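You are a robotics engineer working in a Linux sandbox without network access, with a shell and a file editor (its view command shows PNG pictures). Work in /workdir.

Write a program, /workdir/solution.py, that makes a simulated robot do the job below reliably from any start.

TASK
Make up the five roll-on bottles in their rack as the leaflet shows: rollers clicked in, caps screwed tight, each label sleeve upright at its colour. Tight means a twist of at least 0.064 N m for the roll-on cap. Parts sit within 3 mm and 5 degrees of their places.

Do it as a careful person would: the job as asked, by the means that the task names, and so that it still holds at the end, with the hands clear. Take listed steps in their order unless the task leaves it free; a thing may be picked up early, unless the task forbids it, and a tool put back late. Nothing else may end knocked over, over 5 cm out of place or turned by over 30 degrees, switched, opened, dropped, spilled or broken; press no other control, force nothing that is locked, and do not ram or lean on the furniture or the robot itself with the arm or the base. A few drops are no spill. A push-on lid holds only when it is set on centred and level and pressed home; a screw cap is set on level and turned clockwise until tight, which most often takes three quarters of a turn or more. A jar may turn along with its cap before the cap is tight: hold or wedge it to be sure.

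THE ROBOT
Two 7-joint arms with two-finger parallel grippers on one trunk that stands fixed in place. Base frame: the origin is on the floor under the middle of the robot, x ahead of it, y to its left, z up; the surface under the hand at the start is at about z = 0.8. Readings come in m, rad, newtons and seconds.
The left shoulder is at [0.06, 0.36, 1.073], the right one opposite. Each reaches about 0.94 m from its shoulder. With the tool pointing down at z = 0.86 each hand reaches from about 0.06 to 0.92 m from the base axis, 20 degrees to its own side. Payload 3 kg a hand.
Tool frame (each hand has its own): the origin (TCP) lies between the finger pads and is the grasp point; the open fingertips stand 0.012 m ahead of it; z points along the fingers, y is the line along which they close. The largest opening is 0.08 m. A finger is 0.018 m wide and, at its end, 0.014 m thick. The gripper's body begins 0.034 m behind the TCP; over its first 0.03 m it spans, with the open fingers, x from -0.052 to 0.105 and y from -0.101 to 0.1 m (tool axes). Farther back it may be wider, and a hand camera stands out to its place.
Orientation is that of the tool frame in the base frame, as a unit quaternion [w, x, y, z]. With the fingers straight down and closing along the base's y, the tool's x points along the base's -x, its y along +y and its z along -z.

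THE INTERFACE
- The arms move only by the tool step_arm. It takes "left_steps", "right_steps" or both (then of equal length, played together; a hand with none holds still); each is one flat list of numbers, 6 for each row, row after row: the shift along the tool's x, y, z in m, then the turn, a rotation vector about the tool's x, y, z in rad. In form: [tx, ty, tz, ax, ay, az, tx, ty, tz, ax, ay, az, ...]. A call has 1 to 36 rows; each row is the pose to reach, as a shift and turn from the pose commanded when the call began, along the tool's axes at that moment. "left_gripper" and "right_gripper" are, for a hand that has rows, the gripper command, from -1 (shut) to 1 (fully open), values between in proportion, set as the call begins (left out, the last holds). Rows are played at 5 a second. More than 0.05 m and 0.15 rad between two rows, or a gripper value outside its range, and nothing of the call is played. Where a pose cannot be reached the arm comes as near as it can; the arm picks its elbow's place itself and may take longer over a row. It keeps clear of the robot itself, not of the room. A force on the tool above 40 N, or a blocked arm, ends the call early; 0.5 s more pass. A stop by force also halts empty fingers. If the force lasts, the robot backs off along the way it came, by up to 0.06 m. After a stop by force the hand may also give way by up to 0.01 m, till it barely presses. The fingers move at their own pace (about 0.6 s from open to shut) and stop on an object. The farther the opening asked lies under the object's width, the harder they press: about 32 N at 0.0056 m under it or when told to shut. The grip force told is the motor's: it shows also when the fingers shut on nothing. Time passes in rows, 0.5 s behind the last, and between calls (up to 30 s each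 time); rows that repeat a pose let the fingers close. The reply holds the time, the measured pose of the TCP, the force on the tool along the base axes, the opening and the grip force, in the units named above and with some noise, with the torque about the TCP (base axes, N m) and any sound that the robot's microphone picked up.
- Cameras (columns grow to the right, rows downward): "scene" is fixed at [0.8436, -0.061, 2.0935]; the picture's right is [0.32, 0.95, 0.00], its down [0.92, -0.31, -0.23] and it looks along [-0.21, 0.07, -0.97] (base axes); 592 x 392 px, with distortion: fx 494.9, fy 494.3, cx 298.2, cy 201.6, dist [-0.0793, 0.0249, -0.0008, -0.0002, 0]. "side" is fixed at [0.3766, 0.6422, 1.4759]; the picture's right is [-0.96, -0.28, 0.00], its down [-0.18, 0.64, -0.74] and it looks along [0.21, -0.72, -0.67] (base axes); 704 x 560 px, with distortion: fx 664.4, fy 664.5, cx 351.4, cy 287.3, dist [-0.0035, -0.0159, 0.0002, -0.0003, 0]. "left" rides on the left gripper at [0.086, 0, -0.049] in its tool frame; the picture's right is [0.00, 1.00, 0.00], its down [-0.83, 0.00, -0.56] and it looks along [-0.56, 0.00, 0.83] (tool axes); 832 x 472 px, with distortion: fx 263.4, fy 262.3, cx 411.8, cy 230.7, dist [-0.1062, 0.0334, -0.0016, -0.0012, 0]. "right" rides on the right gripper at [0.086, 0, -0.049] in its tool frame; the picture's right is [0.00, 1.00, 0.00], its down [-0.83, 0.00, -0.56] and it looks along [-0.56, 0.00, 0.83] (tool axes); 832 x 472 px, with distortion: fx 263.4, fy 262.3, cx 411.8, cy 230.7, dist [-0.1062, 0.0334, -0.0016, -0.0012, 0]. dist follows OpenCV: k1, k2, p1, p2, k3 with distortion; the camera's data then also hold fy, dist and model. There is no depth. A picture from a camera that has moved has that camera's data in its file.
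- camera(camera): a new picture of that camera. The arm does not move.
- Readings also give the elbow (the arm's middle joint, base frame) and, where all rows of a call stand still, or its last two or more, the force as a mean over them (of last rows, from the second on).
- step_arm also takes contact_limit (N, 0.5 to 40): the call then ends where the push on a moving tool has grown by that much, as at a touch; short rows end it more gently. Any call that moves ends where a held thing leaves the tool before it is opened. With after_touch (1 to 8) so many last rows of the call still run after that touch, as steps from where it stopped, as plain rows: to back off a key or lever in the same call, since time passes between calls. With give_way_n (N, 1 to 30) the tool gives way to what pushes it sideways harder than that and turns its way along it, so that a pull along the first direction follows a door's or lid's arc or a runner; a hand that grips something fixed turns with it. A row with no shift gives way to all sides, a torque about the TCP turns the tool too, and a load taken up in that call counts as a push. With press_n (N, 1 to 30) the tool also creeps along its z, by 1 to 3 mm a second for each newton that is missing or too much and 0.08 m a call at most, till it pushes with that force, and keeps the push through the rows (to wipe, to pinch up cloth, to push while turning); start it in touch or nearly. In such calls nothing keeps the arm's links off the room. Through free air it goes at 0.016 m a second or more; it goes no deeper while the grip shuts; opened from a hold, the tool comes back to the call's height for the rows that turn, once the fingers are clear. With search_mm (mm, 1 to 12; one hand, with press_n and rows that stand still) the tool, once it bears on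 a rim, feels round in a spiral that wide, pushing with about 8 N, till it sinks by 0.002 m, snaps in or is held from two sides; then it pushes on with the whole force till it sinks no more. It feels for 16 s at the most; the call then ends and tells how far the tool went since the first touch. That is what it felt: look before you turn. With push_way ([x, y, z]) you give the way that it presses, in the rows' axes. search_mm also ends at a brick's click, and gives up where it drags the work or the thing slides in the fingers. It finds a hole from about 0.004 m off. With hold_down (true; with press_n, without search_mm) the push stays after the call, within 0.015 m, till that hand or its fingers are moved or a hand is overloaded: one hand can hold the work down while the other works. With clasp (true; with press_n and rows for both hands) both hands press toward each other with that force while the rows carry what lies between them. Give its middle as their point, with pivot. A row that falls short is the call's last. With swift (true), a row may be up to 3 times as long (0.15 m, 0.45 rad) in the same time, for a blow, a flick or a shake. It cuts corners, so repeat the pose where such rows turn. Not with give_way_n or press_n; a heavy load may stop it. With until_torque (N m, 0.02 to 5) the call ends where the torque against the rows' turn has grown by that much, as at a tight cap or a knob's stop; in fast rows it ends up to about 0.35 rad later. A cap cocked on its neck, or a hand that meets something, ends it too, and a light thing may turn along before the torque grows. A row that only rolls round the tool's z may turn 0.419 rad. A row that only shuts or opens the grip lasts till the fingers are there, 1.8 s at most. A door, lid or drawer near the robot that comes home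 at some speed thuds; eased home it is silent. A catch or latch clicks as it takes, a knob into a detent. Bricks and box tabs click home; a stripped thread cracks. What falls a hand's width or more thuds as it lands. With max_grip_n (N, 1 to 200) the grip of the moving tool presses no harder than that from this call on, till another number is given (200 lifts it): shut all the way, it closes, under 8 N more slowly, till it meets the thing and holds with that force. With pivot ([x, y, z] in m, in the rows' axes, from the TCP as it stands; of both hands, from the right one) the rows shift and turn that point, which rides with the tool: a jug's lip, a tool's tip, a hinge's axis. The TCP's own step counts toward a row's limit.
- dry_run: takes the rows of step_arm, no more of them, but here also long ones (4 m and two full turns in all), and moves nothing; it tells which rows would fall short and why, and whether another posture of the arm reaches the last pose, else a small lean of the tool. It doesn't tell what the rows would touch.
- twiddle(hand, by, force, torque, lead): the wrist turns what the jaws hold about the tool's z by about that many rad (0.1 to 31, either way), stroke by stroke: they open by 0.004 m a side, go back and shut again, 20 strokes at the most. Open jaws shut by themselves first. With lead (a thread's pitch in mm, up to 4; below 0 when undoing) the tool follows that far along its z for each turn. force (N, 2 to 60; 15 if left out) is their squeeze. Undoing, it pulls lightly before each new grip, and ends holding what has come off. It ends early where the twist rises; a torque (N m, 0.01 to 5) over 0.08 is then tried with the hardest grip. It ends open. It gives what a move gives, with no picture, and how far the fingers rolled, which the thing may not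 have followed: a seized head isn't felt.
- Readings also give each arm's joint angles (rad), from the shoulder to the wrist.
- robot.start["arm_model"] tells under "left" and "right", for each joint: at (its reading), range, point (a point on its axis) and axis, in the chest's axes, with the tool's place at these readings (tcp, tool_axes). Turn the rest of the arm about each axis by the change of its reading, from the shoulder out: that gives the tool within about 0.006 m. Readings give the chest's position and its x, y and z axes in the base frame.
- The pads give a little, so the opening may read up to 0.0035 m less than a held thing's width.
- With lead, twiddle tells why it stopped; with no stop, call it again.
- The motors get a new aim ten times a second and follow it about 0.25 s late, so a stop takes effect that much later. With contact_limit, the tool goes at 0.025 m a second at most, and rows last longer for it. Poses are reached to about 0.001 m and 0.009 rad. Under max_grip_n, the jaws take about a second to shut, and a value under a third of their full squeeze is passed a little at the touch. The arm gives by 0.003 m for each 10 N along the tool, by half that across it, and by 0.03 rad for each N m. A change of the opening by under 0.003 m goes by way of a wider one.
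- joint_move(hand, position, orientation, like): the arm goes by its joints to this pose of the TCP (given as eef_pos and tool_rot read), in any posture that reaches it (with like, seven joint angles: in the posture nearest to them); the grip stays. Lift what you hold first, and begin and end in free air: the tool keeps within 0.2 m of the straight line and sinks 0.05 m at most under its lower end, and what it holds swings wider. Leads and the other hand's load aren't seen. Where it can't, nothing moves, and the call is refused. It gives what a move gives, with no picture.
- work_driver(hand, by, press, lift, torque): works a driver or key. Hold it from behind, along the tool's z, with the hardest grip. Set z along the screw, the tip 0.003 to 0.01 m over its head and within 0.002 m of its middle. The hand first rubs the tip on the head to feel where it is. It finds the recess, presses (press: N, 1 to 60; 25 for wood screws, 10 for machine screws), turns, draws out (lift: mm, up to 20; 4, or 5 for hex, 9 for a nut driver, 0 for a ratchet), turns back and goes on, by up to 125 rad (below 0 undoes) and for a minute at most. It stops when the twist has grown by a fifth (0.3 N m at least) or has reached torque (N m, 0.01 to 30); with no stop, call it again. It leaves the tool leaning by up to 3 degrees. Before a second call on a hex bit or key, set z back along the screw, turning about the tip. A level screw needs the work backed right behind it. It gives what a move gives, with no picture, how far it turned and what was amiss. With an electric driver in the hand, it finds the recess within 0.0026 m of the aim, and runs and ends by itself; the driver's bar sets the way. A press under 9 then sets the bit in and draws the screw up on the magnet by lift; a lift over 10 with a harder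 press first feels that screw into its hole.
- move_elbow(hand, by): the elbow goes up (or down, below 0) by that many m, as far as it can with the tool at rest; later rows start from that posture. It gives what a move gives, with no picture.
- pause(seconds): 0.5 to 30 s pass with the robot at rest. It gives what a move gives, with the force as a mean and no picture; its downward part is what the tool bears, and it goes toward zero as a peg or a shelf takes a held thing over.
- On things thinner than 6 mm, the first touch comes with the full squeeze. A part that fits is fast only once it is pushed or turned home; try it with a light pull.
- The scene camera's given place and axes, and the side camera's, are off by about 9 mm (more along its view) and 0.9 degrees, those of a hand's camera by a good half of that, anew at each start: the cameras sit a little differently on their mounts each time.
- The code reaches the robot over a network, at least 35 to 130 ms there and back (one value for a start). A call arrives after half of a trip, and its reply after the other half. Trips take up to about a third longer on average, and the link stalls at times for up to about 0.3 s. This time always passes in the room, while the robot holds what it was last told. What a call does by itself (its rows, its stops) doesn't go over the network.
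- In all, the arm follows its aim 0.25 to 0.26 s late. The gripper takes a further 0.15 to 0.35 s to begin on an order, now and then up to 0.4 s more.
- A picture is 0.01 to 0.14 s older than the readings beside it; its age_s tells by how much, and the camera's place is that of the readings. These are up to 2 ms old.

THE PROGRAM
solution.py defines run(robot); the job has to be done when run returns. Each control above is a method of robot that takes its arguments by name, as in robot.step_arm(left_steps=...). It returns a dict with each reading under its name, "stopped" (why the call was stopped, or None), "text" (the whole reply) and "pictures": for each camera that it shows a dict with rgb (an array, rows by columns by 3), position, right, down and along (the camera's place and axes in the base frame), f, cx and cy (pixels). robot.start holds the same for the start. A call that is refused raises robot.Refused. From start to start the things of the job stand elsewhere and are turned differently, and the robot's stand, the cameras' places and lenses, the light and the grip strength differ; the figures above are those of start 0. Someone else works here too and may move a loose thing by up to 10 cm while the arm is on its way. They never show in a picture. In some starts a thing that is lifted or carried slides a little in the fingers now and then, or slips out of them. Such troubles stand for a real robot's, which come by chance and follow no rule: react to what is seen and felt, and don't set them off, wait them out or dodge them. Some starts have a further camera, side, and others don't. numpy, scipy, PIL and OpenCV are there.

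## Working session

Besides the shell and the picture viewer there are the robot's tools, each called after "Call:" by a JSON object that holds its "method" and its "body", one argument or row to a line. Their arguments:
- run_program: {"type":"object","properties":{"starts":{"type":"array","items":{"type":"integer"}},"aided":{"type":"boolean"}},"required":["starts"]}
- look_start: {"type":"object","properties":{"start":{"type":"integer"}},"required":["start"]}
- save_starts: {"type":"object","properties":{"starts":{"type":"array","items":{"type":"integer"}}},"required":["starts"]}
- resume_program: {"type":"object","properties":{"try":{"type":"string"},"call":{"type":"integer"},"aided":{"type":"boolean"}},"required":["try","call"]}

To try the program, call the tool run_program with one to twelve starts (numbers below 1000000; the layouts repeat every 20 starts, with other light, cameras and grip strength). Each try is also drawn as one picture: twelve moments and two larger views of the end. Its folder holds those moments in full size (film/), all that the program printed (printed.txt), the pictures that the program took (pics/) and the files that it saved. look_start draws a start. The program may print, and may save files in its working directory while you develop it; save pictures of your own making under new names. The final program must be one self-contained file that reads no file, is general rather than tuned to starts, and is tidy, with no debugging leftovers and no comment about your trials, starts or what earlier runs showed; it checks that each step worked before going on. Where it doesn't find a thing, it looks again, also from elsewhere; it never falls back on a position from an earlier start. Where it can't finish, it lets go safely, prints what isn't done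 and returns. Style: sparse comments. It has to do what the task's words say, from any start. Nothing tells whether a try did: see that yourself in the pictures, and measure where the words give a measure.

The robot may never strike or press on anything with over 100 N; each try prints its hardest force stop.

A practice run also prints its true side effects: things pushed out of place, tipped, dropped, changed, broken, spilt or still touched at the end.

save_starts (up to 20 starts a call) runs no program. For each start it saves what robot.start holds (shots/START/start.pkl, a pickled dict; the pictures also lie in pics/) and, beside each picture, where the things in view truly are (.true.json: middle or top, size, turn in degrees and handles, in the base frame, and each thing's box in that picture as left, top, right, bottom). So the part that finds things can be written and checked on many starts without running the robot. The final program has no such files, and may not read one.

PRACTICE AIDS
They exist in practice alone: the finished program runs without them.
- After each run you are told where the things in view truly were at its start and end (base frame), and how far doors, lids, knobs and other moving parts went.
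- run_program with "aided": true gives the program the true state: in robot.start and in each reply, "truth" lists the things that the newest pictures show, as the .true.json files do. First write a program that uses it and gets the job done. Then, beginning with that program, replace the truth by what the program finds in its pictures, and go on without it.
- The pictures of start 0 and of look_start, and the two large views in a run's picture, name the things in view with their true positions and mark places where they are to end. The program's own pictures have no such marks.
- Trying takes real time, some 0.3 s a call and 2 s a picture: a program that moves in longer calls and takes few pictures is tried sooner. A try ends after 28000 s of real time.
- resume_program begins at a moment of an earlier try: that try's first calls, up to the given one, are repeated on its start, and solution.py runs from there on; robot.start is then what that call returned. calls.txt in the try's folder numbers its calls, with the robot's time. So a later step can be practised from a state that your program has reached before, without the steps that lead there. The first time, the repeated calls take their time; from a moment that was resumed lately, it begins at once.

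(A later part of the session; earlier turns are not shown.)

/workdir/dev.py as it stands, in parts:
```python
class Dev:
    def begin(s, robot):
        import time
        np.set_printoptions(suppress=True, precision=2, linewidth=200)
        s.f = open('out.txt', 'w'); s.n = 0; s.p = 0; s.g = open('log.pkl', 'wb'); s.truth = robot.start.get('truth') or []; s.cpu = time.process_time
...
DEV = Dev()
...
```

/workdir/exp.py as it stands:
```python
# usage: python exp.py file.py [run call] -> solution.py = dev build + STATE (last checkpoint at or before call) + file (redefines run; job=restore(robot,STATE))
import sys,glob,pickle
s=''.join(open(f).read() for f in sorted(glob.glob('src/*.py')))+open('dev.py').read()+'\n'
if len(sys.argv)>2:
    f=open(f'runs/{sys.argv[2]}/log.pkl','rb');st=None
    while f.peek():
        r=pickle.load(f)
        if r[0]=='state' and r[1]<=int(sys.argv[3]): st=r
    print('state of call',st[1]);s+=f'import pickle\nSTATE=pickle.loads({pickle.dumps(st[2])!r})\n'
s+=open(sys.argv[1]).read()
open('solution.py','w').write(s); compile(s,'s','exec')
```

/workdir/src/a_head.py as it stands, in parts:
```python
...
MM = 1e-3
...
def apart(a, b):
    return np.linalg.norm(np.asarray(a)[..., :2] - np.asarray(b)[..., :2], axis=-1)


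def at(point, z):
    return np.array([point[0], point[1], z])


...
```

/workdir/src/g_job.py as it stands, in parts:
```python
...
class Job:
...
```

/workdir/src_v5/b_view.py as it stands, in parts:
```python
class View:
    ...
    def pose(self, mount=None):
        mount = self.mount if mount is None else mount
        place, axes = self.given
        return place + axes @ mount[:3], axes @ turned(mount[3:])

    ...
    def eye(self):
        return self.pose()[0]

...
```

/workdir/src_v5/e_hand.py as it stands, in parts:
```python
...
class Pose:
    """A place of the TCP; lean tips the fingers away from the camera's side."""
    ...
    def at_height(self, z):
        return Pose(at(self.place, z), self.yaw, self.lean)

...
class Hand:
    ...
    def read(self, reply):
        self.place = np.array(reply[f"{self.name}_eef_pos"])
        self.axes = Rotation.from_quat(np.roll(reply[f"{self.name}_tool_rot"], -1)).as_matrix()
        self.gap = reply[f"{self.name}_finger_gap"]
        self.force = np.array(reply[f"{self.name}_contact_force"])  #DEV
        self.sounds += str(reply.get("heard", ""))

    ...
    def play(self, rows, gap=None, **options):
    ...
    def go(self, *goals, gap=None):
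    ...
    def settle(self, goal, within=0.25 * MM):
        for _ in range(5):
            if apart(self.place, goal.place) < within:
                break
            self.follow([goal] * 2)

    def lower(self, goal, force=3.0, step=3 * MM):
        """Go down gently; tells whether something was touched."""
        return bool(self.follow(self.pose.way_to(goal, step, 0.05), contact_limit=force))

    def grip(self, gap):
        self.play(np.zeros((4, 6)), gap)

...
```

```bash
cd /workdir && sed -n 88,135p runs/025_start205/out.txt | sed -E 's/ +/ /g; s/eeve[^t]*t0//; s/MOVED.*//' | cut -c1-220
```

```text
 88 t1418 r [731.5 -27.5 930.7] -0.30 0.00 F [0.2 0.7 0.6] T -0.03 g40.6 ttle[ 0 2 -89] y102 t0  cap[ 0 2 -50] y-125 t0 sert[ 0 2 -51] y161 t0
 89 t1419 r [731.5 -26.3 929.5] -0.30 0.00 F [ 0.6 -0.8 -0.1] T 0.0 g40.6 ttle[ 0 0 -88] y102 t0  cap[ 0 0 -48] y-125 t0 sert[ 0 0 -49] y161 t0
 90 t1420 r [731.3 -27.4 929.9] -0.30 -0.00 F [ 0.3 -0.8 -1. ] T 0.01 g40.6 ttle[ 1 1 -88] y102 t0  cap[ 1 1 -49] y-125 t0 sert[ 1 1 -50] y161 t0
 91 t1421 r [731.4 -27.5 930.9] -0.30 -0.00 F [ 0.5 -0.5 -0.9] T -0.03 g40.6 ttle[ 1 2 -89] y102 t0  cap[ 1 2 -50] y-125 t0 sert[ 1 2 -51] y161 t0
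 92 t1422 r [731.1 -27.3 929.8] -0.30 0.00 F [-1.4 -0.7 -0.6] T 0.01 g40.6 ttle[ 1 1 -88] y102 t0  cap[ 1 1 -49] y-125 t0 sert[ 1 1 -50] y161 t0
 93 t1425 r [731.1 -26. 889.8] -0.30 0.00 F [-0.6 0. 0. ] T 0.0 g40.6 conta=3.0 ttle[ 1 0 -48] y102 t0  cap[ 1 0 -9] y-125 t0 sert[ 1 0 -10] y161 t0
 94 t1426 r [731.1 -26.7 891. ] -0.30 -0.00 F [-0.5 0.2 0.2] T -0.01 g40.6 ttle[ 1 1 -49] y102 t0  cap[ 1 1 -10] y-125 t0 sert[ 1 1 -11] y161 t0
 95 t1427 r [731.3 -27.1 890. ] -0.30 -0.00 F [0.2 0.5 0.2] T 0.0 g40.6 ttle[ 1 1 -48] y102 t0  cap[ 1 1 -9] y-125 t0 sert[ 1 1 -10] y161 t0
 96 t1428 r [731.3 -27.1 890. ] -0.30 -0.00 F [ 0. -0.1 0.1] T 0.03 g40.6 ttle[ 1 1 -48] y102 t0  cap[ 1 1 -9] y-125 t0 sert[ 1 1 -10] y161 t0
 97 t1429 r [731.3 -27.1 890. ] -0.30 -0.00 F [ 0.5 0.1 -0.3] T -0.02 g40.6 ttle[ 1 1 -48] y102 t0  cap[ 1 1 -9] y-125 t0 sert[ 1 1 -10] y161 t0
 98 t1430 r [731.3 -27.1 890. ] -0.30 -0.00 F [ 1. 0.2 -0.7] T 0.02 g40.6 ttle[ 1 1 -48] y102 t0  cap[ 1 1 -9] y-125 t0 sert[ 1 1 -10] y161 t0
 99 t1430 r [731.3 -27.1 890. ] -0.30 -0.00 F [0.3 0. 0.1] T 0.01 g40.6 ttle[ 1 1 -48] y102 t0  cap[ 1 1 -9] y-125 t0 sert[ 1 1 -10] y161 t0
 100 t1431 r [731.3 -27.1 890. ] -0.30 -0.00 F [ 0.3 -0.2 -0.2] T 0.03 g40.6 ttle[ 1 1 -48] y102 t0  cap[ 1 1 -9] y-125 t0 sert[ 1 1 -10] y161 t0
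 101 t1432 r [731.3 -27.1 890. ] -0.30 -0.00 F [ 0.6 0.9 -0.7] T 0.02 g40.6 ttle[ 1 1 -48] y102 t0  cap[ 1 1 -9] y-125 t0 sert[ 1 1 -10] y161 t0
 102 t1434 r [731.3 -27.1 890. ] -0.30 -0.00 F [ 0.4 -0.4 0.9] T 0.02 g22.3 ttle[ 1 0 -48] y102 t1  cap[ 1 0 -9] y-125 t1 sert[ 1 0 -10] y161 t1
 103 t1435 r [733.5 -26.4 889.3] -0.30 0.01 F [-3.5 -2.4 27.6] T -0.03 g22.3 press=28 hold_=True ttle[ -1 0 -47] y102 t1  cap[ 0 0 -9] y-125 t1 sert[ 0 0 -9] y161 t1
 104 t1436 r [733.5 -26.3 889.3] -0.26 0.01 F [-5.2 -2.3 27.9] T -0.04 g22.3 press=28 hold_=True ttle[ -1 0 -47] y103 t1  cap[ 0 0 -9] y-122 t1 sert[ 0 0 -9] y163 t1
 105 t1437 r [733.5 -26.2 889.3] -0.23 0.01 F [-4.5 -2.9 27.6] T -0.04 g22.3 press=28 hold_=True ttle[ -1 0 -47] y105 t1  cap[ 0 0 -9] y-120 t1 sert[ 0 0 -9] y164 t1
 106 t1438 r [733.9 -26.2 889.3] -0.18 0.01 F [-3.3 -1.6 26.5] T -0.02 g22.3 press=28 hold_=True ttle[ -1 0 -47] y106 t1  cap[ 0 0 -9] y-118 t1 sert[ 0 0 -9] y166 t1
 107 t1439 r [733.8 -25.9 889.3] -0.14 0.01 F [-4.4 -1.2 29.4] T 0.01 g22.3 press=28 hold_=True ttle[ 0 0 -47] y108 t1  cap[ 0 0 -9] y-115 t1 sert[ 0 0 -9] y167 t1
 108 t1440 r [733.7 -25.6 889.5] -0.10 0.01 F [-4.8 -1. 28.9] T -0.01 g22.3 press=28 hold_=True ttle[ 0 0 -47] y110 t1  cap[ 0 0 -9] y-113 t1 sert[ 0 0 -9] y169 t1
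 109 t1441 r [733.7 -25.6 889.5] -0.06 0.01 F [-2.3 -0.5 27.6] T -0.01 g22.3 press=28 hold_=True ttle[ 0 0 -47] y112 t1  cap[ 0 0 -9] y-111 t1 sert[ 0 0 -9] y171 t1
 110 t1442 r [734. -25.4 889.5] -0.02 0.01 F [-4.1 -1.5 26.7] T 0.0 g22.3 press=28 hold_=True ttle[ 0 -1 -47] y114 t1  cap[ 1 -1 -9] y-108 t1 sert[ 1 -1 -9] y173 t1
 111 t1443 r [733.6 -25.6 889.5] 0.01 0.02 F [-2.4 -1.5 28. ] T 0.0 g22.3 press=28 hold_=True ttle[ 0 0 -47] y116 t1  cap[ 0 0 -9] y-106 t1 sert[ 0 0 -9] y175 t1
 112 t1444 r [733.7 -25.7 889.5] 0.06 0.02 F [-1.9 -0.4 25.4] T -0.01 g22.3 press=28 hold_=True ttle[ 0 0 -47] y118 t1  cap[ 0 0 -9] y-104 t1 sert[ 0 0 -9] y177 t1
 113 t1445 r [733.7 -25.6 889.5] 0.10 0.02 F [-2.8 -0.1 27.7] T -0.01 g22.3 press=28 hold_=True ttle[ 0 0 -47] y120 t1  cap[ 0 0 -9] y-102 t1 sert[ 0 0 -9] y179 t1
 114 t1446 r [734.1 -25.6 889.4] 0.13 0.02 F [-4.8 -1.4 29.8] T -0.03 g22.3 press=28 hold_=True ttle[ 0 0 -47] y122 t1  cap[ 1 0 -9] y-100 t1 sert[ 1 0 -9] y-179 t1
 115 t1447 r [733.9 -25.6 889.5] 0.17 0.02 F [-1. 0. 27.4] T 0.0 g22.3 press=28 hold_=True ttle[ 0 0 -47] y124 t1  cap[ 0 0 -9] y-97 t1 sert[ 0 0 -9] y-177 t1
 116 t1448 r [733.9 -25.6 889.5] 0.21 0.02 F [-2.1 -1.2 28.1] T -0.01 g22.3 press=28 hold_=True ttle[ 0 0 -47] y126 t1  cap[ 0 0 -9] y-95 t1 sert[ 0 0 -9] y-175 t1
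 117 t1449 r [734. -25.4 889.5] 0.26 0.01 F [-2.1 -1.6 28. ] T -0.01 g22.3 press=28 hold_=True ttle[ 0 -1 -47] y127 t1  cap[ 1 0 -9] y-92 t1 sert[ 0 0 -9] y-174 t1
 118 t1450 r [734. -25.7 889.5] 0.30 0.02 F [-4. -0.6 29.1] T -0.02 g22.3 press=28 hold_=True ttle[ 0 0 -47] y129 t1  cap[ 1 0 -9] y-90 t1 sert[ 1 0 -9] y-172 t1
 119 t1451 r [733.7 -25.6 889.4] 0.34 0.02 F [-2. -1.3 27.5] T 0.01 g22.3 press=28 hold_=True ttle[ 0 0 -47] y130 t1  cap[ 0 0 -9] y-88 t1 sert[ 0 0 -9] y-171 t1
 120 t1452 r [734. -25.5 889.5] 0.37 0.02 F [-2.8 -0.6 27. ] T 0.03 g22.3 press=28 hold_=True ttle[ 0 -1 -47] y132 t1  cap[ 0 0 -9] y-86 t1 sert[ 0 0 -9] y-169 t1
 121 t1453 r [734. -25.4 889.5] 0.42 0.02 F [-3.2 -1.4 27.9] T -0.04 g22.3 press=28 hold_=True ttle[ 0 -1 -47] y133 t1  cap[ 1 0 -9] y-83 t1 sert[ 0 0 -9] y-167 t1
 122 t1454 r [734.1 -25.2 889.5] 0.46 0.01 F [-3. -0.7 27.5] T -0.02 g22.3 press=28 hold_=True ttle[ 0 -1 -47] y135 t1  cap[ 1 0 -9] y-81 t1 sert[ 1 0 -9] y-166 t1
 123 t1455 r [733.9 -25.1 889.5] 0.50 0.02 F [-1.1 -0.9 27.7] T -0.01 g22.3 press=28 hold_=True ttle[ 0 -1 -47] y136 t1  cap[ 0 0 -9] y-79 t1 sert[ 0 0 -9] y-165 t1
 124 t1456 r [734.3 -25. 889.5] 0.53 0.02 F [-3.4 -1.7 26.9] T 0.01 g22.3 press=28 hold_=True ttle[ 0 0 -47] y137 t1  cap[ 1 0 -9] y-77 t1 sert[ 1 0 -9] y-164 t1
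 125 t1457 r [733.9 -25.1 889.5] 0.58 0.02 F [-2.3 -0.6 27.8] T -0.02 g22.3 press=28 hold_=True ttle[ 0 0 -47] y139 t1  cap[ 0 0 -9] y-74 t1 sert[ 0 0 -9] y-162 t1
 126 t1459 r [732. -27. 890.1] 0.58 0.01 F [1.1 2.3 2.4] T -0.01 g22.3 press=1 ttle[ 0 0 -48] y139 t0  cap[ 0 0 -9] y-74 t0 sert[ 0 0 -10] y-162 t0
 127 t1462 r [731.3 -27.1 889. ] 0.58 0.00 F [0.1 0.1 0.1] T 0.04 g41.4 ttle[ 1 0 -47] y139 t0  cap[ 1 0 -8] y-74 t0 sert[ 1 0 -9] y-162 t0
 128 t1463 r [730.8 -27.8 930.3] 0.58 0.00 F [0.4 0.3 0.4] T 0.02 g41.4 ttle[ 1 1 -88] y139 t0  cap[ 1 1 -49] y-74 t0 sert[ 1 1 -50] y-162 t0
 129 t1465 r [733.7 24.3 929.4] -0.30 0.00 F [0.6 0.1 0.2] T 0.01 g39.4  ttle[ 0 0 -87] y171 t0 sert[ 0 0 -49] y24 t0
 130 t1466 r [733.7 22.6 931.3] -0.30 0.00 F [ 0.4 0.1 -0.7] T 0.0 g39.4  ttle[ 0 1 -89] y171 t0 sert[ 0 1 -51] y24 t0
 131 t1467 r [732.8 22.6 930.2] -0.30 0.00 F [-0.5 -0.1 0. ] T 0.01 g39.4  ttle[ 1 1 -88] y171 t0 sert[ 1 1 -50] y24 t0
 132 t1468 r [732.7 23.8 929. ] -0.31 0.00 F [0.4 0.4 1. ] T 0.0 g39.4  ttle[ 1 0 -87] y171 t0 sert[ 1 0 -49] y24 t0
 133 t1469 r [732.7 22.5 930.3] -0.30 -0.01 F [ 0.8 -0.4 0.4] T 0.02 g39.4  ttle[ 1 2 -88] y171 t0 sert[ 1 2 -50] y24 t0
 134 t1470 r [732.7 22.5 930.4] -0.30 0.00 F [ 1.2 -0.5 0.3] T -0.01 g39.4  ttle[ 1 2 -88] y171 t0 sert[ 1 2 -50] y24 t0
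 135 t1473 r [733. 23.9 889.3] -0.30 -0.00 F [ 0.6 -0.3 0. ] T -0.01 g39.4 conta=3.0  ttle[ 1 0 -47] y171 t0 sert[ 1 0 -9] y24 t0
```

```bash
cd /workdir && grep -h -B3 -A2 'torque grew' runs/021_start45/out.txt runs/021_start39/out.txt | grep -v '^#' | grep -E ' cap\[|^--' | sed -E 's/ +/ /g; s/MOVED.*//; s/the torque grew[^;]*; the commanded pose is now the measured one/TORQUE/' | cut -c1-220; ls runs | head -30
```

```text
--
 387 t686 r [727.6 -79.4 890.1] 1.21 -0.01 F [ 0.3 -0.3 0.5] T 0.0 g30.8 ttle[ -1 0 -48] y113 t0 cap[-1 0 -9] y-75 t0
 388 t687 r [727.5 -79.1 890.2] 1.69 0.00 F [ 0.2 0.8 -0.5] T 0.0 g30.8 ttle[ -1 0 -48] y113 t0 cap[-1 0 -9] y-75 t0
 389 t689 r [727.5 -79. 890.4] 1.69 0.00 F [-0.1 0.2 0.2] T 0.0 g22.7 ttle[ -1 0 -48] y113 t0 cap[-1 0 -9] y-75 t0
 390 t691 r [728.9 -79. 890. ] 0.94 0.00 F [-0.1 0.3 0.9] T 0.0 g22.7 press=18 until=0.11 stopped in row 10 (right hand): TORQUE ttle[ 0 0 -48] y111 t1 cap[ 0 0 -9] y-118 t1
 391 t694 r [728.8 -78.9 889. ] 0.94 0.00 F [0. 0.2 0.5] T 0.01 g48.0 ttle[ -1 0 -47] y111 t0 cap[-1 0 -8] y-118 t0
 392 t696 r [727.6 -79.6 922.5] 0.94 0.00 F [ 0. -0.9 0.2] T 0.01 g48.0 ttle[ 0 1 -81] y111 t0 cap[ 0 1 -41] y-118 t0
--
 445 t800 r [730.4 -29.1 890.7] 1.70 -0.00 F [-0.1 0.6 -0.1] T -0.02 g31.5 ttle[ 0 1 -49] y99 t0 cap[ 0 1 -10] y0 t0 sert[ 0 1 -11] y161 t0
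 446 t801 r [729.4 -29.3 890.5] 1.70 0.01 F [0.3 0.4 0.8] T 0.02 g31.5 ttle[ 1 1 -48] y99 t0 cap[ 1 1 -9] y0 t0 sert[ 1 1 -10] y161 t0
 447 t803 r [729.3 -29.3 890.6] 1.70 0.01 F [0.7 0.1 0. ] T 0.02 g22.6 ttle[ 1 1 -49] y99 t1 cap[ 0 1 -10] y0 t1 sert[ 0 1 -11] y161 t1
 448 t806 r [730.8 -28.6 889.9] 0.98 0.01 F [-0.9 0.2 0.7] T 0.02 g22.6 press=18 until=0.11 stopped in row 10 (right hand): TORQUE ttle[ 0 1 -48] y101 t1 cap[ 0 1 -9] y-41 t1 sert[ 0 1 -10] y163 t1
 449 t809 r [730.5 -28.7 889.2] 0.98 0.01 F [ 0.4 0.1 -0.7] T 0.0 g47.7 ttle[ -1 1 -47] y101 t0 cap[-1 1 -8] y-41 t0 sert[-1 1 -9] y163 t0
 450 t810 r [730. -29.7 922.4] 0.98 0.00 F [ 0.9 0.7 -0.3] T 0.0 g47.7 ttle[ 0 2 -80] y101 t0 cap[ 0 2 -41] y-41 t0 sert[ 0 2 -42] y163 t0
--
--
--
 391 t643 l [733.5 194.5 891.9] 1.49 0.00 F [0.5 1.3 0.4] T -0.01 g30.9 ttle[ 0 2 -50] y127 t0 cap[ 0 2 -10] y151 t0
 392 t644 l [733.5 195.3 891.9] 1.50 0.00 F [-0.8 -0.3 0. ] T -0.01 g30.9 ttle[ 0 1 -50] y127 t0 cap[ 0 1 -10] y151 t0
 393 t646 l [733.5 195.4 891. ] 1.50 0.00 F [-0.4 -0.7 -0.3] T 0.0 g22.8 ttle[ 0 1 -49] y127 t0 cap[-1 1 -9] y151 t0
 394 t651 l [734.4 194.8 889.3] -1.62 0.00 F [-0.1 -0.3 1.4] T 0.01 g23.1 press=18 until=0.11 stopped in row 22 (left hand): TORQUE ttle[ 1 0 -47] y127 t1 cap[ 1 0 -8] y-28 t1
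 395 t654 l [734.8 195. 888.1] -1.62 0.00 F [-0.2 -0.2 0.6] T 0.0 g47.9 ttle[ 0 1 -46] y126 t0 cap[ 0 1 -7] y-28 t0
 396 t656 l [733.9 195. 923.2] -1.62 0.00 F [0.2 0.2 0.1] T -0.01 g47.9 ttle[ 1 1 -81] y126 t0 cap[ 1 1 -42] y-28 t0
--
 449 t761 l [733.7 144.8 890.2] 0.89 0.00 F [0.4 0. 0.5] T 0.0 g30.4 ttle[ 0 1 -48] y-55 t0 cap[ 0 1 -9] y38 t0 sert[ 0 1 -10] y165 t0
 450 t763 l [733.5 145.2 890. ] 1.40 -0.00 F [ 0.3 -0.4 0.7] T -0.02 g30.4 ttle[ 0 1 -48] y-55 t0 cap[ 0 1 -9] y38 t0 sert[ 0 1 -10] y165 t0
 451 t764 l [733.5 145.2 890.1] 1.40 -0.00 F [-0.5 0.1 0.4] T -0.01 g22.6 ttle[ 0 1 -48] y-56 t0 cap[ 0 1 -9] y38 t0 sert[ 0 1 -10] y164 t0
 452 t767 l [734.6 143.9 889.7] 1.01 0.01 F [-0.3 -0.1 1.3] T 0.03 g22.6 press=18 until=0.11 stopped in row 8 (left hand): TORQUE ttle[ 0 1 -48] y-58 t0 cap[ 0 1 -9] y15 t0 sert[ 0 1 -10] y162 t0
 453 t770 l [734.7 144.1 888.9] 1.01 0.01 F [ 0.2 -0.7 0.4] T -0.01 g47.5 ttle[ 0 1 -47] y-58 t0 cap[ 0 1 -8] y15 t0 sert[ 0 1 -9] y162 t0
 454 t771 l [735. 145.6 922.3] 1.01 0.01 F [-0.6 -0.9 -0.6] T -0.01 g47.5 ttle[ 0 -1 -80] y-58 t0 cap[ 0 -1 -41] y15 t0 sert[ 0 -1 -42] y162 t0
--
--
--
002_start15
003_start0
004_start0
005_start0
006_start0
007_start0
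008_start0
009_start0
010_start0
011_start0
012_start0
013_start101
013_start103
013_start106
013_start108
013_start112
013_start115
013_start116
013_start118
014_start0
015_start0
015_start103
016_start20
016_start24
016_start35
016_start41
016_start46
016_start52
017_start41
018_start41
```

```bash
cd /workdir && cat > tmp/e4.py <<'E'

def run(robot):
    DEV.begin(robot)
    job = Job(robot); hand = job.hands[1]
    last = {}
    call = DEV.call
    def keep(h, d, o): last.update(d); call(h, d, o)
    DEV.call = keep
    def near(n, p): return next((t for t in last['truth'] if t['name'].endswith(n) and apart(t['centre'], p) < .015), None)
    def rel():
        b, c = near('bottle', hand.place), near('cap', hand.place)
        return (c['yaw'] if c else np.degrees(hand.pose.yaw)) - b['yaw'], b['yaw']
    def turn(by, rate, limit, press=28):
        y0 = hand.pose.yaw
        s = hand.play(np.outer(np.r_[np.zeros(4), np.linspace(0, by, int(abs(by) / rate) + 1)], np.eye(6)[5]), press_n=press, until_torque=limit)
        r = rel()
        print('   by %.1f rate %.2f limit %.3f: %s hand %.0f rel %.0f bottle %.0f T %.2f' % (by, rate, limit, 'STOP' if s else 'free', np.degrees(hand.pose.yaw - y0), (r[0] - r0[0] + 180) % 360 - 180, (r[1] - r0[1] + 180) % 360 - 180, last['right_torque'][2]), last.get('heard') or '')
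    for k, (x, y) in enumerate([(0.728, -0.127), (0.73, -0.077), (0.7313, -0.027), (0.733, 0.023), (0.734, 0.073)]):
        top = Pose(np.array([x, y, 0.93]), -0.3)
        hand.go(top, gap=0.04)
        top = Pose(at(near('bottle', top.place)['centre'], .93), -0.3)
        hand.lower(top.at_height(0.8905)); hand.settle(top.at_height(0.8905), 0.5 * MM)
        hand.grip(0); r0 = rel()
        print('cap', y)
        if k in (0, 3, 4):
            for limit in {0: [.064] * 4, 3: [.08] * 3, 4: [.1] * 3}[k]: turn(-0.6, 0.2, limit)
        else:
            turn(-1.2, 0.2, 1)
            for limit in (0.03, 0.045, 0.064, 0.08, 0.11, 0.14): turn(1.4, 0.05 * k, limit)
        hand.play(np.zeros((6, 6)), press_n=1)
        hand.play(np.zeros((10, 6)), 0.042)
        hand.go(hand.pose.at_height(0.93))
E
python exp.py tmp/e4.py
```

```text
(no output)
```

Call:
{"method": "resume_program", "body": {
  "try": "024_start205",
  "call": 762,
  "aided": true
}}

```text
start 205: the program ran to its end; ended at 1453 s after 68 calls; force stops 0; side effects: none; picture: runs/026_start205/film.png
truly, at the start (base frame, m): bottle rack middle [0.721, -0.028, 0.814], turned -92.0 degrees; roll-on bottle middle [0.593, 0.142, 0.834], turned 129.0 degrees; purple label sleeve middle [0.626, -0.058, 0.813], turned -85.0 degrees; roll-on bottle middle [0.563, 0.328, 0.834], turned 69.0 degrees; green label sleeve middle [0.655, 0.142, 0.813], turned 6.0 degrees; roll-on bottle middle [0.635, 0.273, 0.834], turned 142.0 degrees; yellow label sleeve middle [0.65, -0.122, 0.813], turned 173.0 degrees; roll-on bottle middle [0.703, 0.187, 0.834], turned 59.0 degrees; pink label sleeve middle [0.64, 0.004, 0.813], turned -77.0 degrees; roll-on bottle middle [0.749, 0.179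, 0.834], turned -2.0 degrees; blue label sleeve middle [0.619, 0.066, 0.813], turned -119.0 degrees; roller insert middle [0.682, 0.347, 0.812], turned -99.0 degrees; roll-on cap middle [0.637, -0.262, 0.816], turned -105.0 degrees; roller insert middle [0.593, -0.163, 0.812], turned 173.0 degrees; roll-on cap middle [0.645, -0.32, 0.816], turned -180.0 degrees; roller insert middle [0.583, 0.213, 0.812], turned 37.0 degrees
truly, at the end (base frame, m): bottle rack middle [0.734, -0.026, 0.814], turned -90.0 degrees; roll-on bottle middle [0.742, -0.125, 0.842], turned 101.0 degrees; purple label sleeve middle [0.741, 0.074, 0.841], turned -41.0 degrees; roll-on bottle middle [0.743, -0.026, 0.842], turned 121.0 degrees; green label sleeve middle [0.741, 0.024, 0.841], turned 50.0 degrees; roll-on bottle middle [0.741, 0.024, 0.842], turned 163.0 degrees; yellow label sleeve middle [0.743, -0.026, 0.841], turned -130.0 degrees; roll-on bottle middle [0.743, -0.075, 0.842], turned 124.0 degrees; pink label sleeve middle [0.743, -0.075, 0.841], turned -15.0 degrees; roll-on bottle middle [0.741, 0.074, 0.842], turned -16.0 degrees; blue label sleeve middle [0.742, -0.125, 0.841], turned -65.0 degrees; roll-on cap middle [0.743, -0.026, 0.881], turned -105.0 degrees; roll-on cap middle [0.743, -0.075, 0.881], turned -107.0 degrees; roll-on cap middle [0.741, 0.074, 0.881], turned 42.0 degrees; roll-on cap middle [0.741, 0.024, 0.881], turned -13.0 degrees; roll-on cap middle [0.742, -0.125, 0.881], turned -79.0 degrees
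cap -0.127
   by -0.6 rate 0.20 limit 0.064: STOP hand 1 rel 4 bottle -4 T -0.01 
   by -0.6 rate 0.20 limit 0.064: STOP hand 2 rel 14 bottle -12 T -0.01 
   by -0.6 rate 0.20 limit 0.064: STOP hand 3 rel 25 bottle -21 T -0.03 
   by -0.6 rate 0.20 limit 0.064: STOP hand 28 rel 50 bottle -18 T -0.01 
cap -0.077
   by -1.2 rate 0.20 limit 1.000: free hand 69 rel 65 bottle 4 T -0.04 
   by 1.4 rate 0.05 limit 0.030: STOP hand -46 rel 22 bottle 1 T 0.01 
   by 1.4 rate 0.05 limit 0.045: STOP hand -1 rel 19 bottle 3 T 0.01 
   by 1.4 rate 0.05 limit 0.064: STOP hand -3 rel 16 bottle 4 T -0.02 
   by 1.4 rate 0.05 limit 0.080: STOP hand -2 rel 13 bottle 5 T -0.01 
   by 1.4 rate 0.05 limit 0.110: STOP hand -4 rel 8 bottle 6 T 0.01 
   by 1.4 rate 0.05 limit 0.140: STOP hand -3 rel 5 bottle 7 T 0.02 
cap -0.027
   by -1.2 rate 0.20 limit 1.000: free hand 68 rel 66 bottle 3 T -0.03 
   by 1.4 rate 0.10 limit 0.030: STOP hand -47 rel 20 bottle 2 T 0.01 
   by 1.4 rate 0.10 limit 0.045: STOP hand -2 rel 15 bottle 5 T -0.02 
   by 1.4 rate 0.10 limit 0.064: STOP hand -1 rel 9 bottle 10 T 0.01 
   by 1.4 rate 0.10 limit 0.080: STOP hand -1 rel 5 bottle 14 T 0.04 
   by 1.4 rate 0.10 limit 0.110: STOP hand -2 rel 0 bottle 17 T 0.05 
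   by 1.4 rate 0.10 limit 0.140: STOP hand -4 rel 0 bottle 16 T 0.03 
cap 0.023
   by -0.6 rate 0.20 limit 0.080: STOP hand 1 rel 7 bottle -6 T -0.02 
   by -0.6 rate 0.20 limit 0.080: STOP hand 2 rel 15 bottle -12 T 0.02 
   by -0.6 rate 0.20 limit 0.080: free hand 34 rel 47 bottle -10 T 0.03 
cap 0.073
   by -0.6 rate 0.20 limit 0.100: STOP hand 4 rel 11 bottle -9 T -0.03 
   by -0.6 rate 0.20 limit 0.100: free hand 34 rel 43 bottle -7 T 0.00 
   by -0.6 rate 0.20 limit 0.100: free hand 34 rel 75 bottle -5 T -0.02
```

```bash
cd /workdir; cat > capangle.py <<'E'
import glob,re,sys,numpy as np
R=[]
for d in sorted(glob.glob('runs/'+sys.argv[1]+'_*')):
    L=open(d+'/out.txt').read().split('\n');cur=None;o=[]
    for l in L:
        if 'INSTALL' in l: cur=[] if ' cap ' in l else None;tot=None
        if cur is None: continue
        if 'stroke' in l: tot=float(l.split()[3])
        if 'proud cap' in l and len(cur)>10:
            k=next(i for i,c in enumerate(cur) if c[2]);rel=lambda c:c[0]-c[1]
            j=max(i for i,c in enumerate(cur) if c[2])
            a=720-((rel(cur[-1])-rel(cur[k-1])+180)%360-180)
            o.append('%d(b%d,last %d)'%(a,(cur[-1][1]-cur[j-1][1]+180)%360-180,(cur[j-1][0]-cur[-1][0])%360));R.append(a);cur=None;continue
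        l=l.split('MOVED')[0]
        c=re.search(r' cap\[[^]]*\] y(-?\d+)',l);b=re.search(r'ttle\[[^]]*\] y(-?\d+)',l)
        if c and b: cur.append((int(c.group(1)),int(b.group(1)),'until' in l))
    print(d[5:],*o)
print(np.sort(R))
E
python - '02[013]' < capangle.py
```

```text
020_start22 715(b-5,last 78) 716(b-3,last 52)
020_start23 715(b-5,last 44) 719(b2,last 16)
020_start25
020_start27 716(b0,last 53) 714(b-3,last 79)
020_start28 719(b-4,last 17) 718(b-1,last 87)
020_start29 717(b-4,last 21) 715(b-4,last 44)
020_start30
020_start31 717(b1,last 42) 714(b-6,last 46)
020_start33 715(b-7,last 79) 715(b-3,last 102)
020_start34 715(b-3,last 178) 715(b-3,last 88)
020_start36 717(b0,last 178) 714(b-7,last 182)
020_start44
021_start21 716(b0,last 42) 720(b3,last 61)
021_start37 714(b-6,last 43) 719(b4,last 39)
021_start38 718(b1,last 40) 716(b-6,last 21)
021_start39 718(b-1,last 179) 715(b-2,last 23)
021_start45 716(b-2,last 43) 717(b2,last 41)
021_start49 719(b1,last 19) 717(b-2,last 42)
021_start50 717(b-1,last 20) 717(b0,last 64)
021_start64
023_start22
023_start27 714(b-2,last 90) 719(b-6,last 15)
023_start28
023_start33 713(b-7,last 78) 714(b-11,last 78)
023_start37
023_start39
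023_start45 718(b-2,last 43) 717(b0,last 44)
023_start64 712(b-8,last 178) 717(b-6,last 17)
[712 713 714 714 714 714 714 714 715 715 715 715 715 715 715 715 716 716
 716 716 716 717 717 717 717 717 717 717 717 717 718 718 718 718 719 719
 719 719 719 720]
```

```bash
cd /workdir && python - <<'E'
s=open('tmp/e4.py').read()
a=s.index("        if k in (0, 3, 4):");b=s.index("        hand.play(np.zeros((6, 6)), press_n=1)")
s=s[:a]+"""        turn(0.5, 0.05, 0.13, 22)
        turn(0.5, 0.05, 0.13, 22)
        if k in (1, 2, 3):
            for limit in (0.045, 0.064, 0.08, 0.11, 0.13):
                turn(-0.8, 0.2, 1, 22); turn(1.4, 0.05, limit, 18)
        turn(0.4, 0.1, 0.2, 30); turn(0.4, 0.1, 0.3, 30)
"""+s[b:]
open('tmp/e4.py','w').write(s)
E
python exp.py tmp/e4.py
```

```text
(no output)
```

Call:
{"method": "resume_program", "body": {
  "try": "024_start205",
  "call": 762,
  "aided": true
}}

```text
start 205: the program crashed; ended at 1533 s after 77 calls; force stops 0; side effects: none; picture: runs/027_start205/film.png
truly, at the start (base frame, m): bottle rack middle [0.721, -0.028, 0.814], turned -92.0 degrees; roll-on bottle middle [0.593, 0.142, 0.834], turned 129.0 degrees; purple label sleeve middle [0.626, -0.058, 0.813], turned -85.0 degrees; roll-on bottle middle [0.563, 0.328, 0.834], turned 69.0 degrees; green label sleeve middle [0.655, 0.142, 0.813], turned 6.0 degrees; roll-on bottle middle [0.635, 0.273, 0.834], turned 142.0 degrees; yellow label sleeve middle [0.65, -0.122, 0.813], turned 173.0 degrees; roll-on bottle middle [0.703, 0.187, 0.834], turned 59.0 degrees; pink label sleeve middle [0.64, 0.004, 0.813], turned -77.0 degrees; roll-on bottle middle [0.749, 0.179, 0.834], turned -2.0 degrees; blue label sleeve middle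 [0.619, 0.066, 0.813], turned -119.0 degrees; roller insert middle [0.682, 0.347, 0.812], turned -99.0 degrees; roll-on cap middle [0.637, -0.262, 0.816], turned -105.0 degrees; roller insert middle [0.593, -0.163, 0.812], turned 173.0 degrees; roll-on cap middle [0.645, -0.32, 0.816], turned -180.0 degrees; roller insert middle [0.583, 0.213, 0.812], turned 37.0 degrees
truly, at the end (base frame, m): bottle rack middle [0.741, -0.023, 0.814], turned -91.0 degrees; roll-on bottle middle [0.747, -0.123, 0.842], turned 100.0 degrees; purple label sleeve middle [0.75, 0.077, 0.841], turned -43.0 degrees; roll-on bottle middle [0.749, -0.023, 0.842], turned 104.0 degrees; green label sleeve middle [0.75, 0.028, 0.841], turned 48.0 degrees; roll-on bottle middle [0.75, 0.028, 0.842], turned 168.0 degrees; yellow label sleeve middle [0.749, -0.023, 0.841], turned -129.0 degrees; roll-on bottle middle [0.748, -0.072, 0.842], turned 102.0 degrees; pink label sleeve middle [0.748, -0.072, 0.841], turned -27.0 degrees; roll-on bottle middle [0.75, 0.077, 0.842], turned -12.0 degrees; blue label sleeve middle [0.747, -0.123, 0.841], turned -67.0 degrees; roll-on cap middle [0.749, -0.023, 0.88], turned -124.0 degrees; roll-on cap middle [0.748, -0.072, 0.881], turned -135.0 degrees; roll-on cap middle [0.75, 0.077, 0.881], turned -30.0 degrees; roll-on cap middle [0.75, 0.028, 0.88], turned -59.0 degrees; roll-on cap middle [0.747, -0.123, 0.88], turned -129.0 degrees
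-0.027
   by 0.5 rate 0.05 limit 0.130: STOP hand -7 rel -2 bottle -4 T -0.03 
   by 0.5 rate 0.05 limit 0.130: STOP hand -1 rel -3 bottle -5 T 0.02 
   by -0.8 rate 0.20 limit 1.000: free hand 46 rel 39 bottle -1 T -0.02 
   by 1.4 rate 0.05 limit 0.045: STOP hand -20 rel 20 bottle -2 T 0.02 
   by -0.8 rate 0.20 limit 1.000: free hand 46 rel 63 bottle 1 T -0.02 
   by 1.4 rate 0.05 limit 0.064: STOP hand -49 rel 19 bottle -4 T 0.02 
   by -0.8 rate 0.20 limit 1.000: free hand 46 rel 60 bottle 1 T -0.01 
   by 1.4 rate 0.05 limit 0.080: STOP hand -49 rel 18 bottle -6 T -0.01 
   by -0.8 rate 0.20 limit 1.000: free hand 45 rel 56 bottle 1 T -0.04 
   by 1.4 rate 0.05 limit 0.110: STOP hand -49 rel 14 bottle -5 T 0.04 
   by -0.8 rate 0.20 limit 1.000: free hand 46 rel 54 bottle 1 T -0.08 
   by 1.4 rate 0.05 limit 0.130: STOP hand -49 rel 10 bottle -4 T 0.04 
   by 0.4 rate 0.10 limit 0.200: STOP hand -11 rel -1 bottle -4 T 0.05 
   by 0.4 rate 0.10 limit 0.300: STOP hand -3 rel -2 bottle -3 T 0.02 
cap 0.023
   by 0.5 rate 0.05 limit 0.130: STOP hand -11 rel -5 bottle -6 T -0.01 
   by 0.5 rate 0.05 limit 0.130: STOP hand -1 rel -5 bottle -7 T 0.00 
   by -0.8 rate 0.20 limit 1.000: free hand 46 rel 36 bottle -3 T 0.00 
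   by 1.4 rate 0.05 limit 0.045: STOP hand -18 rel 19 bottle -4 T -0.01 
   by -0.8 rate 0.20 limit 1.000: free hand 46 rel 63 bottle -2 T -0.03 
   by 1.4 rate 0.05 limit 0.064: STOP hand -49 rel 18 bottle -6 T 0.00 
   by -0.8 rate 0.20 limit 1.000: free hand 46 rel 59 bottle -1 T -0.04 
   by 1.4 rate 0.05 limit 0.080: STOP hand -48 rel 17 bottle -7 T 0.03 
   by -0.8 rate 0.20 limit 1.000: free hand 46 rel 56 bottle -1 T -0.09 
   by 1.4 rate 0.05 limit 0.110: STOP hand -46 rel 16 bottle -6 T 0.00 
   by -0.8 rate 0.20 limit 1.000: free hand 46 rel 57 bottle -2 T -0.04 
   by 1.4 rate 0.05 limit 0.130: STOP hand -55 rel 7 bottle -7 T -0.01 
   by 0.4 rate 0.10 limit 0.200: STOP hand -11 rel -5 bottle -6 T 0.03 
   by 0.4 rate 0.10 limit 0.300: STOP hand -2 rel -5 bottle -3 T 0.05 
Traceback (most recent call last):
  File "solution.py", line 1566, in run
    top = Pose(at(near('bottle', top.place)['centre'], .93), -0.3)
                  ~~~~~~~~~~~~~~~~~~~~~~~~~^^^^^^^^^^
TypeError: 'NoneType' object is not subscriptable
```

```bash
cd /workdir && head -24 runs/027_start205/printed.txt; grep -c -i crack runs/027_start205/out.txt
```

```text
cap -0.127
   by 0.5 rate 0.05 limit 0.130: STOP hand -2 rel 0 bottle -2 T -0.01 
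   by 0.5 rate 0.05 limit 0.130: STOP hand -2 rel -1 bottle -3 T 0.01 
   by 0.4 rate 0.10 limit 0.200: STOP hand -2 rel 0 bottle -6 T -0.03 
   by 0.4 rate 0.10 limit 0.300: STOP hand -12 rel -1 bottle -17 T 0.01 
cap -0.077
   by 0.5 rate 0.05 limit 0.130: STOP hand -8 rel -3 bottle -5 T 0.00 
   by 0.5 rate 0.05 limit 0.130: STOP hand -1 rel -4 bottle -6 T 0.00 
   by -0.8 rate 0.20 limit 1.000: free hand 46 rel 29 bottle 7 T -0.01 
   by 1.4 rate 0.05 limit 0.045: STOP hand -14 rel 18 bottle 4 T 0.02 
   by -0.8 rate 0.20 limit 1.000: free hand 46 rel 62 bottle 6 T -0.02 
   by 1.4 rate 0.05 limit 0.064: STOP hand -49 rel 16 bottle 3 T 0.02 
   by -0.8 rate 0.20 limit 1.000: free hand 46 rel 58 bottle 7 T 0.01 
   by 1.4 rate 0.05 limit 0.080: STOP hand -49 rel 15 bottle 2 T -0.03 
   by -0.8 rate 0.20 limit 1.000: free hand 46 rel 54 bottle 8 T 0.00 
   by 1.4 rate 0.05 limit 0.110: STOP hand -54 rel 10 bottle -1 T -0.02 
   by -0.8 rate 0.20 limit 1.000: free hand 46 rel 50 bottle 5 T -0.02 
   by 1.4 rate 0.05 limit 0.130: STOP hand -48 rel 10 bottle -2 T 0.00 
   by 0.4 rate 0.10 limit 0.200: STOP hand -9 rel 1 bottle -2 T 0.03 
   by 0.4 rate 0.10 limit 0.300: STOP hand -8 rel -1 bottle -6 T -0.04 
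cap -0.027
   by 0.5 rate 0.05 limit 0.130: STOP hand -7 rel -2 bottle -4 T -0.03 
   by 0.5 rate 0.05 limit 0.130: STOP hand -1 rel -3 bottle -5 T 0.02 
   by -0.8 rate 0.20 limit 1.000: free hand 46 rel 39 bottle -1 T -0.02 
0
```

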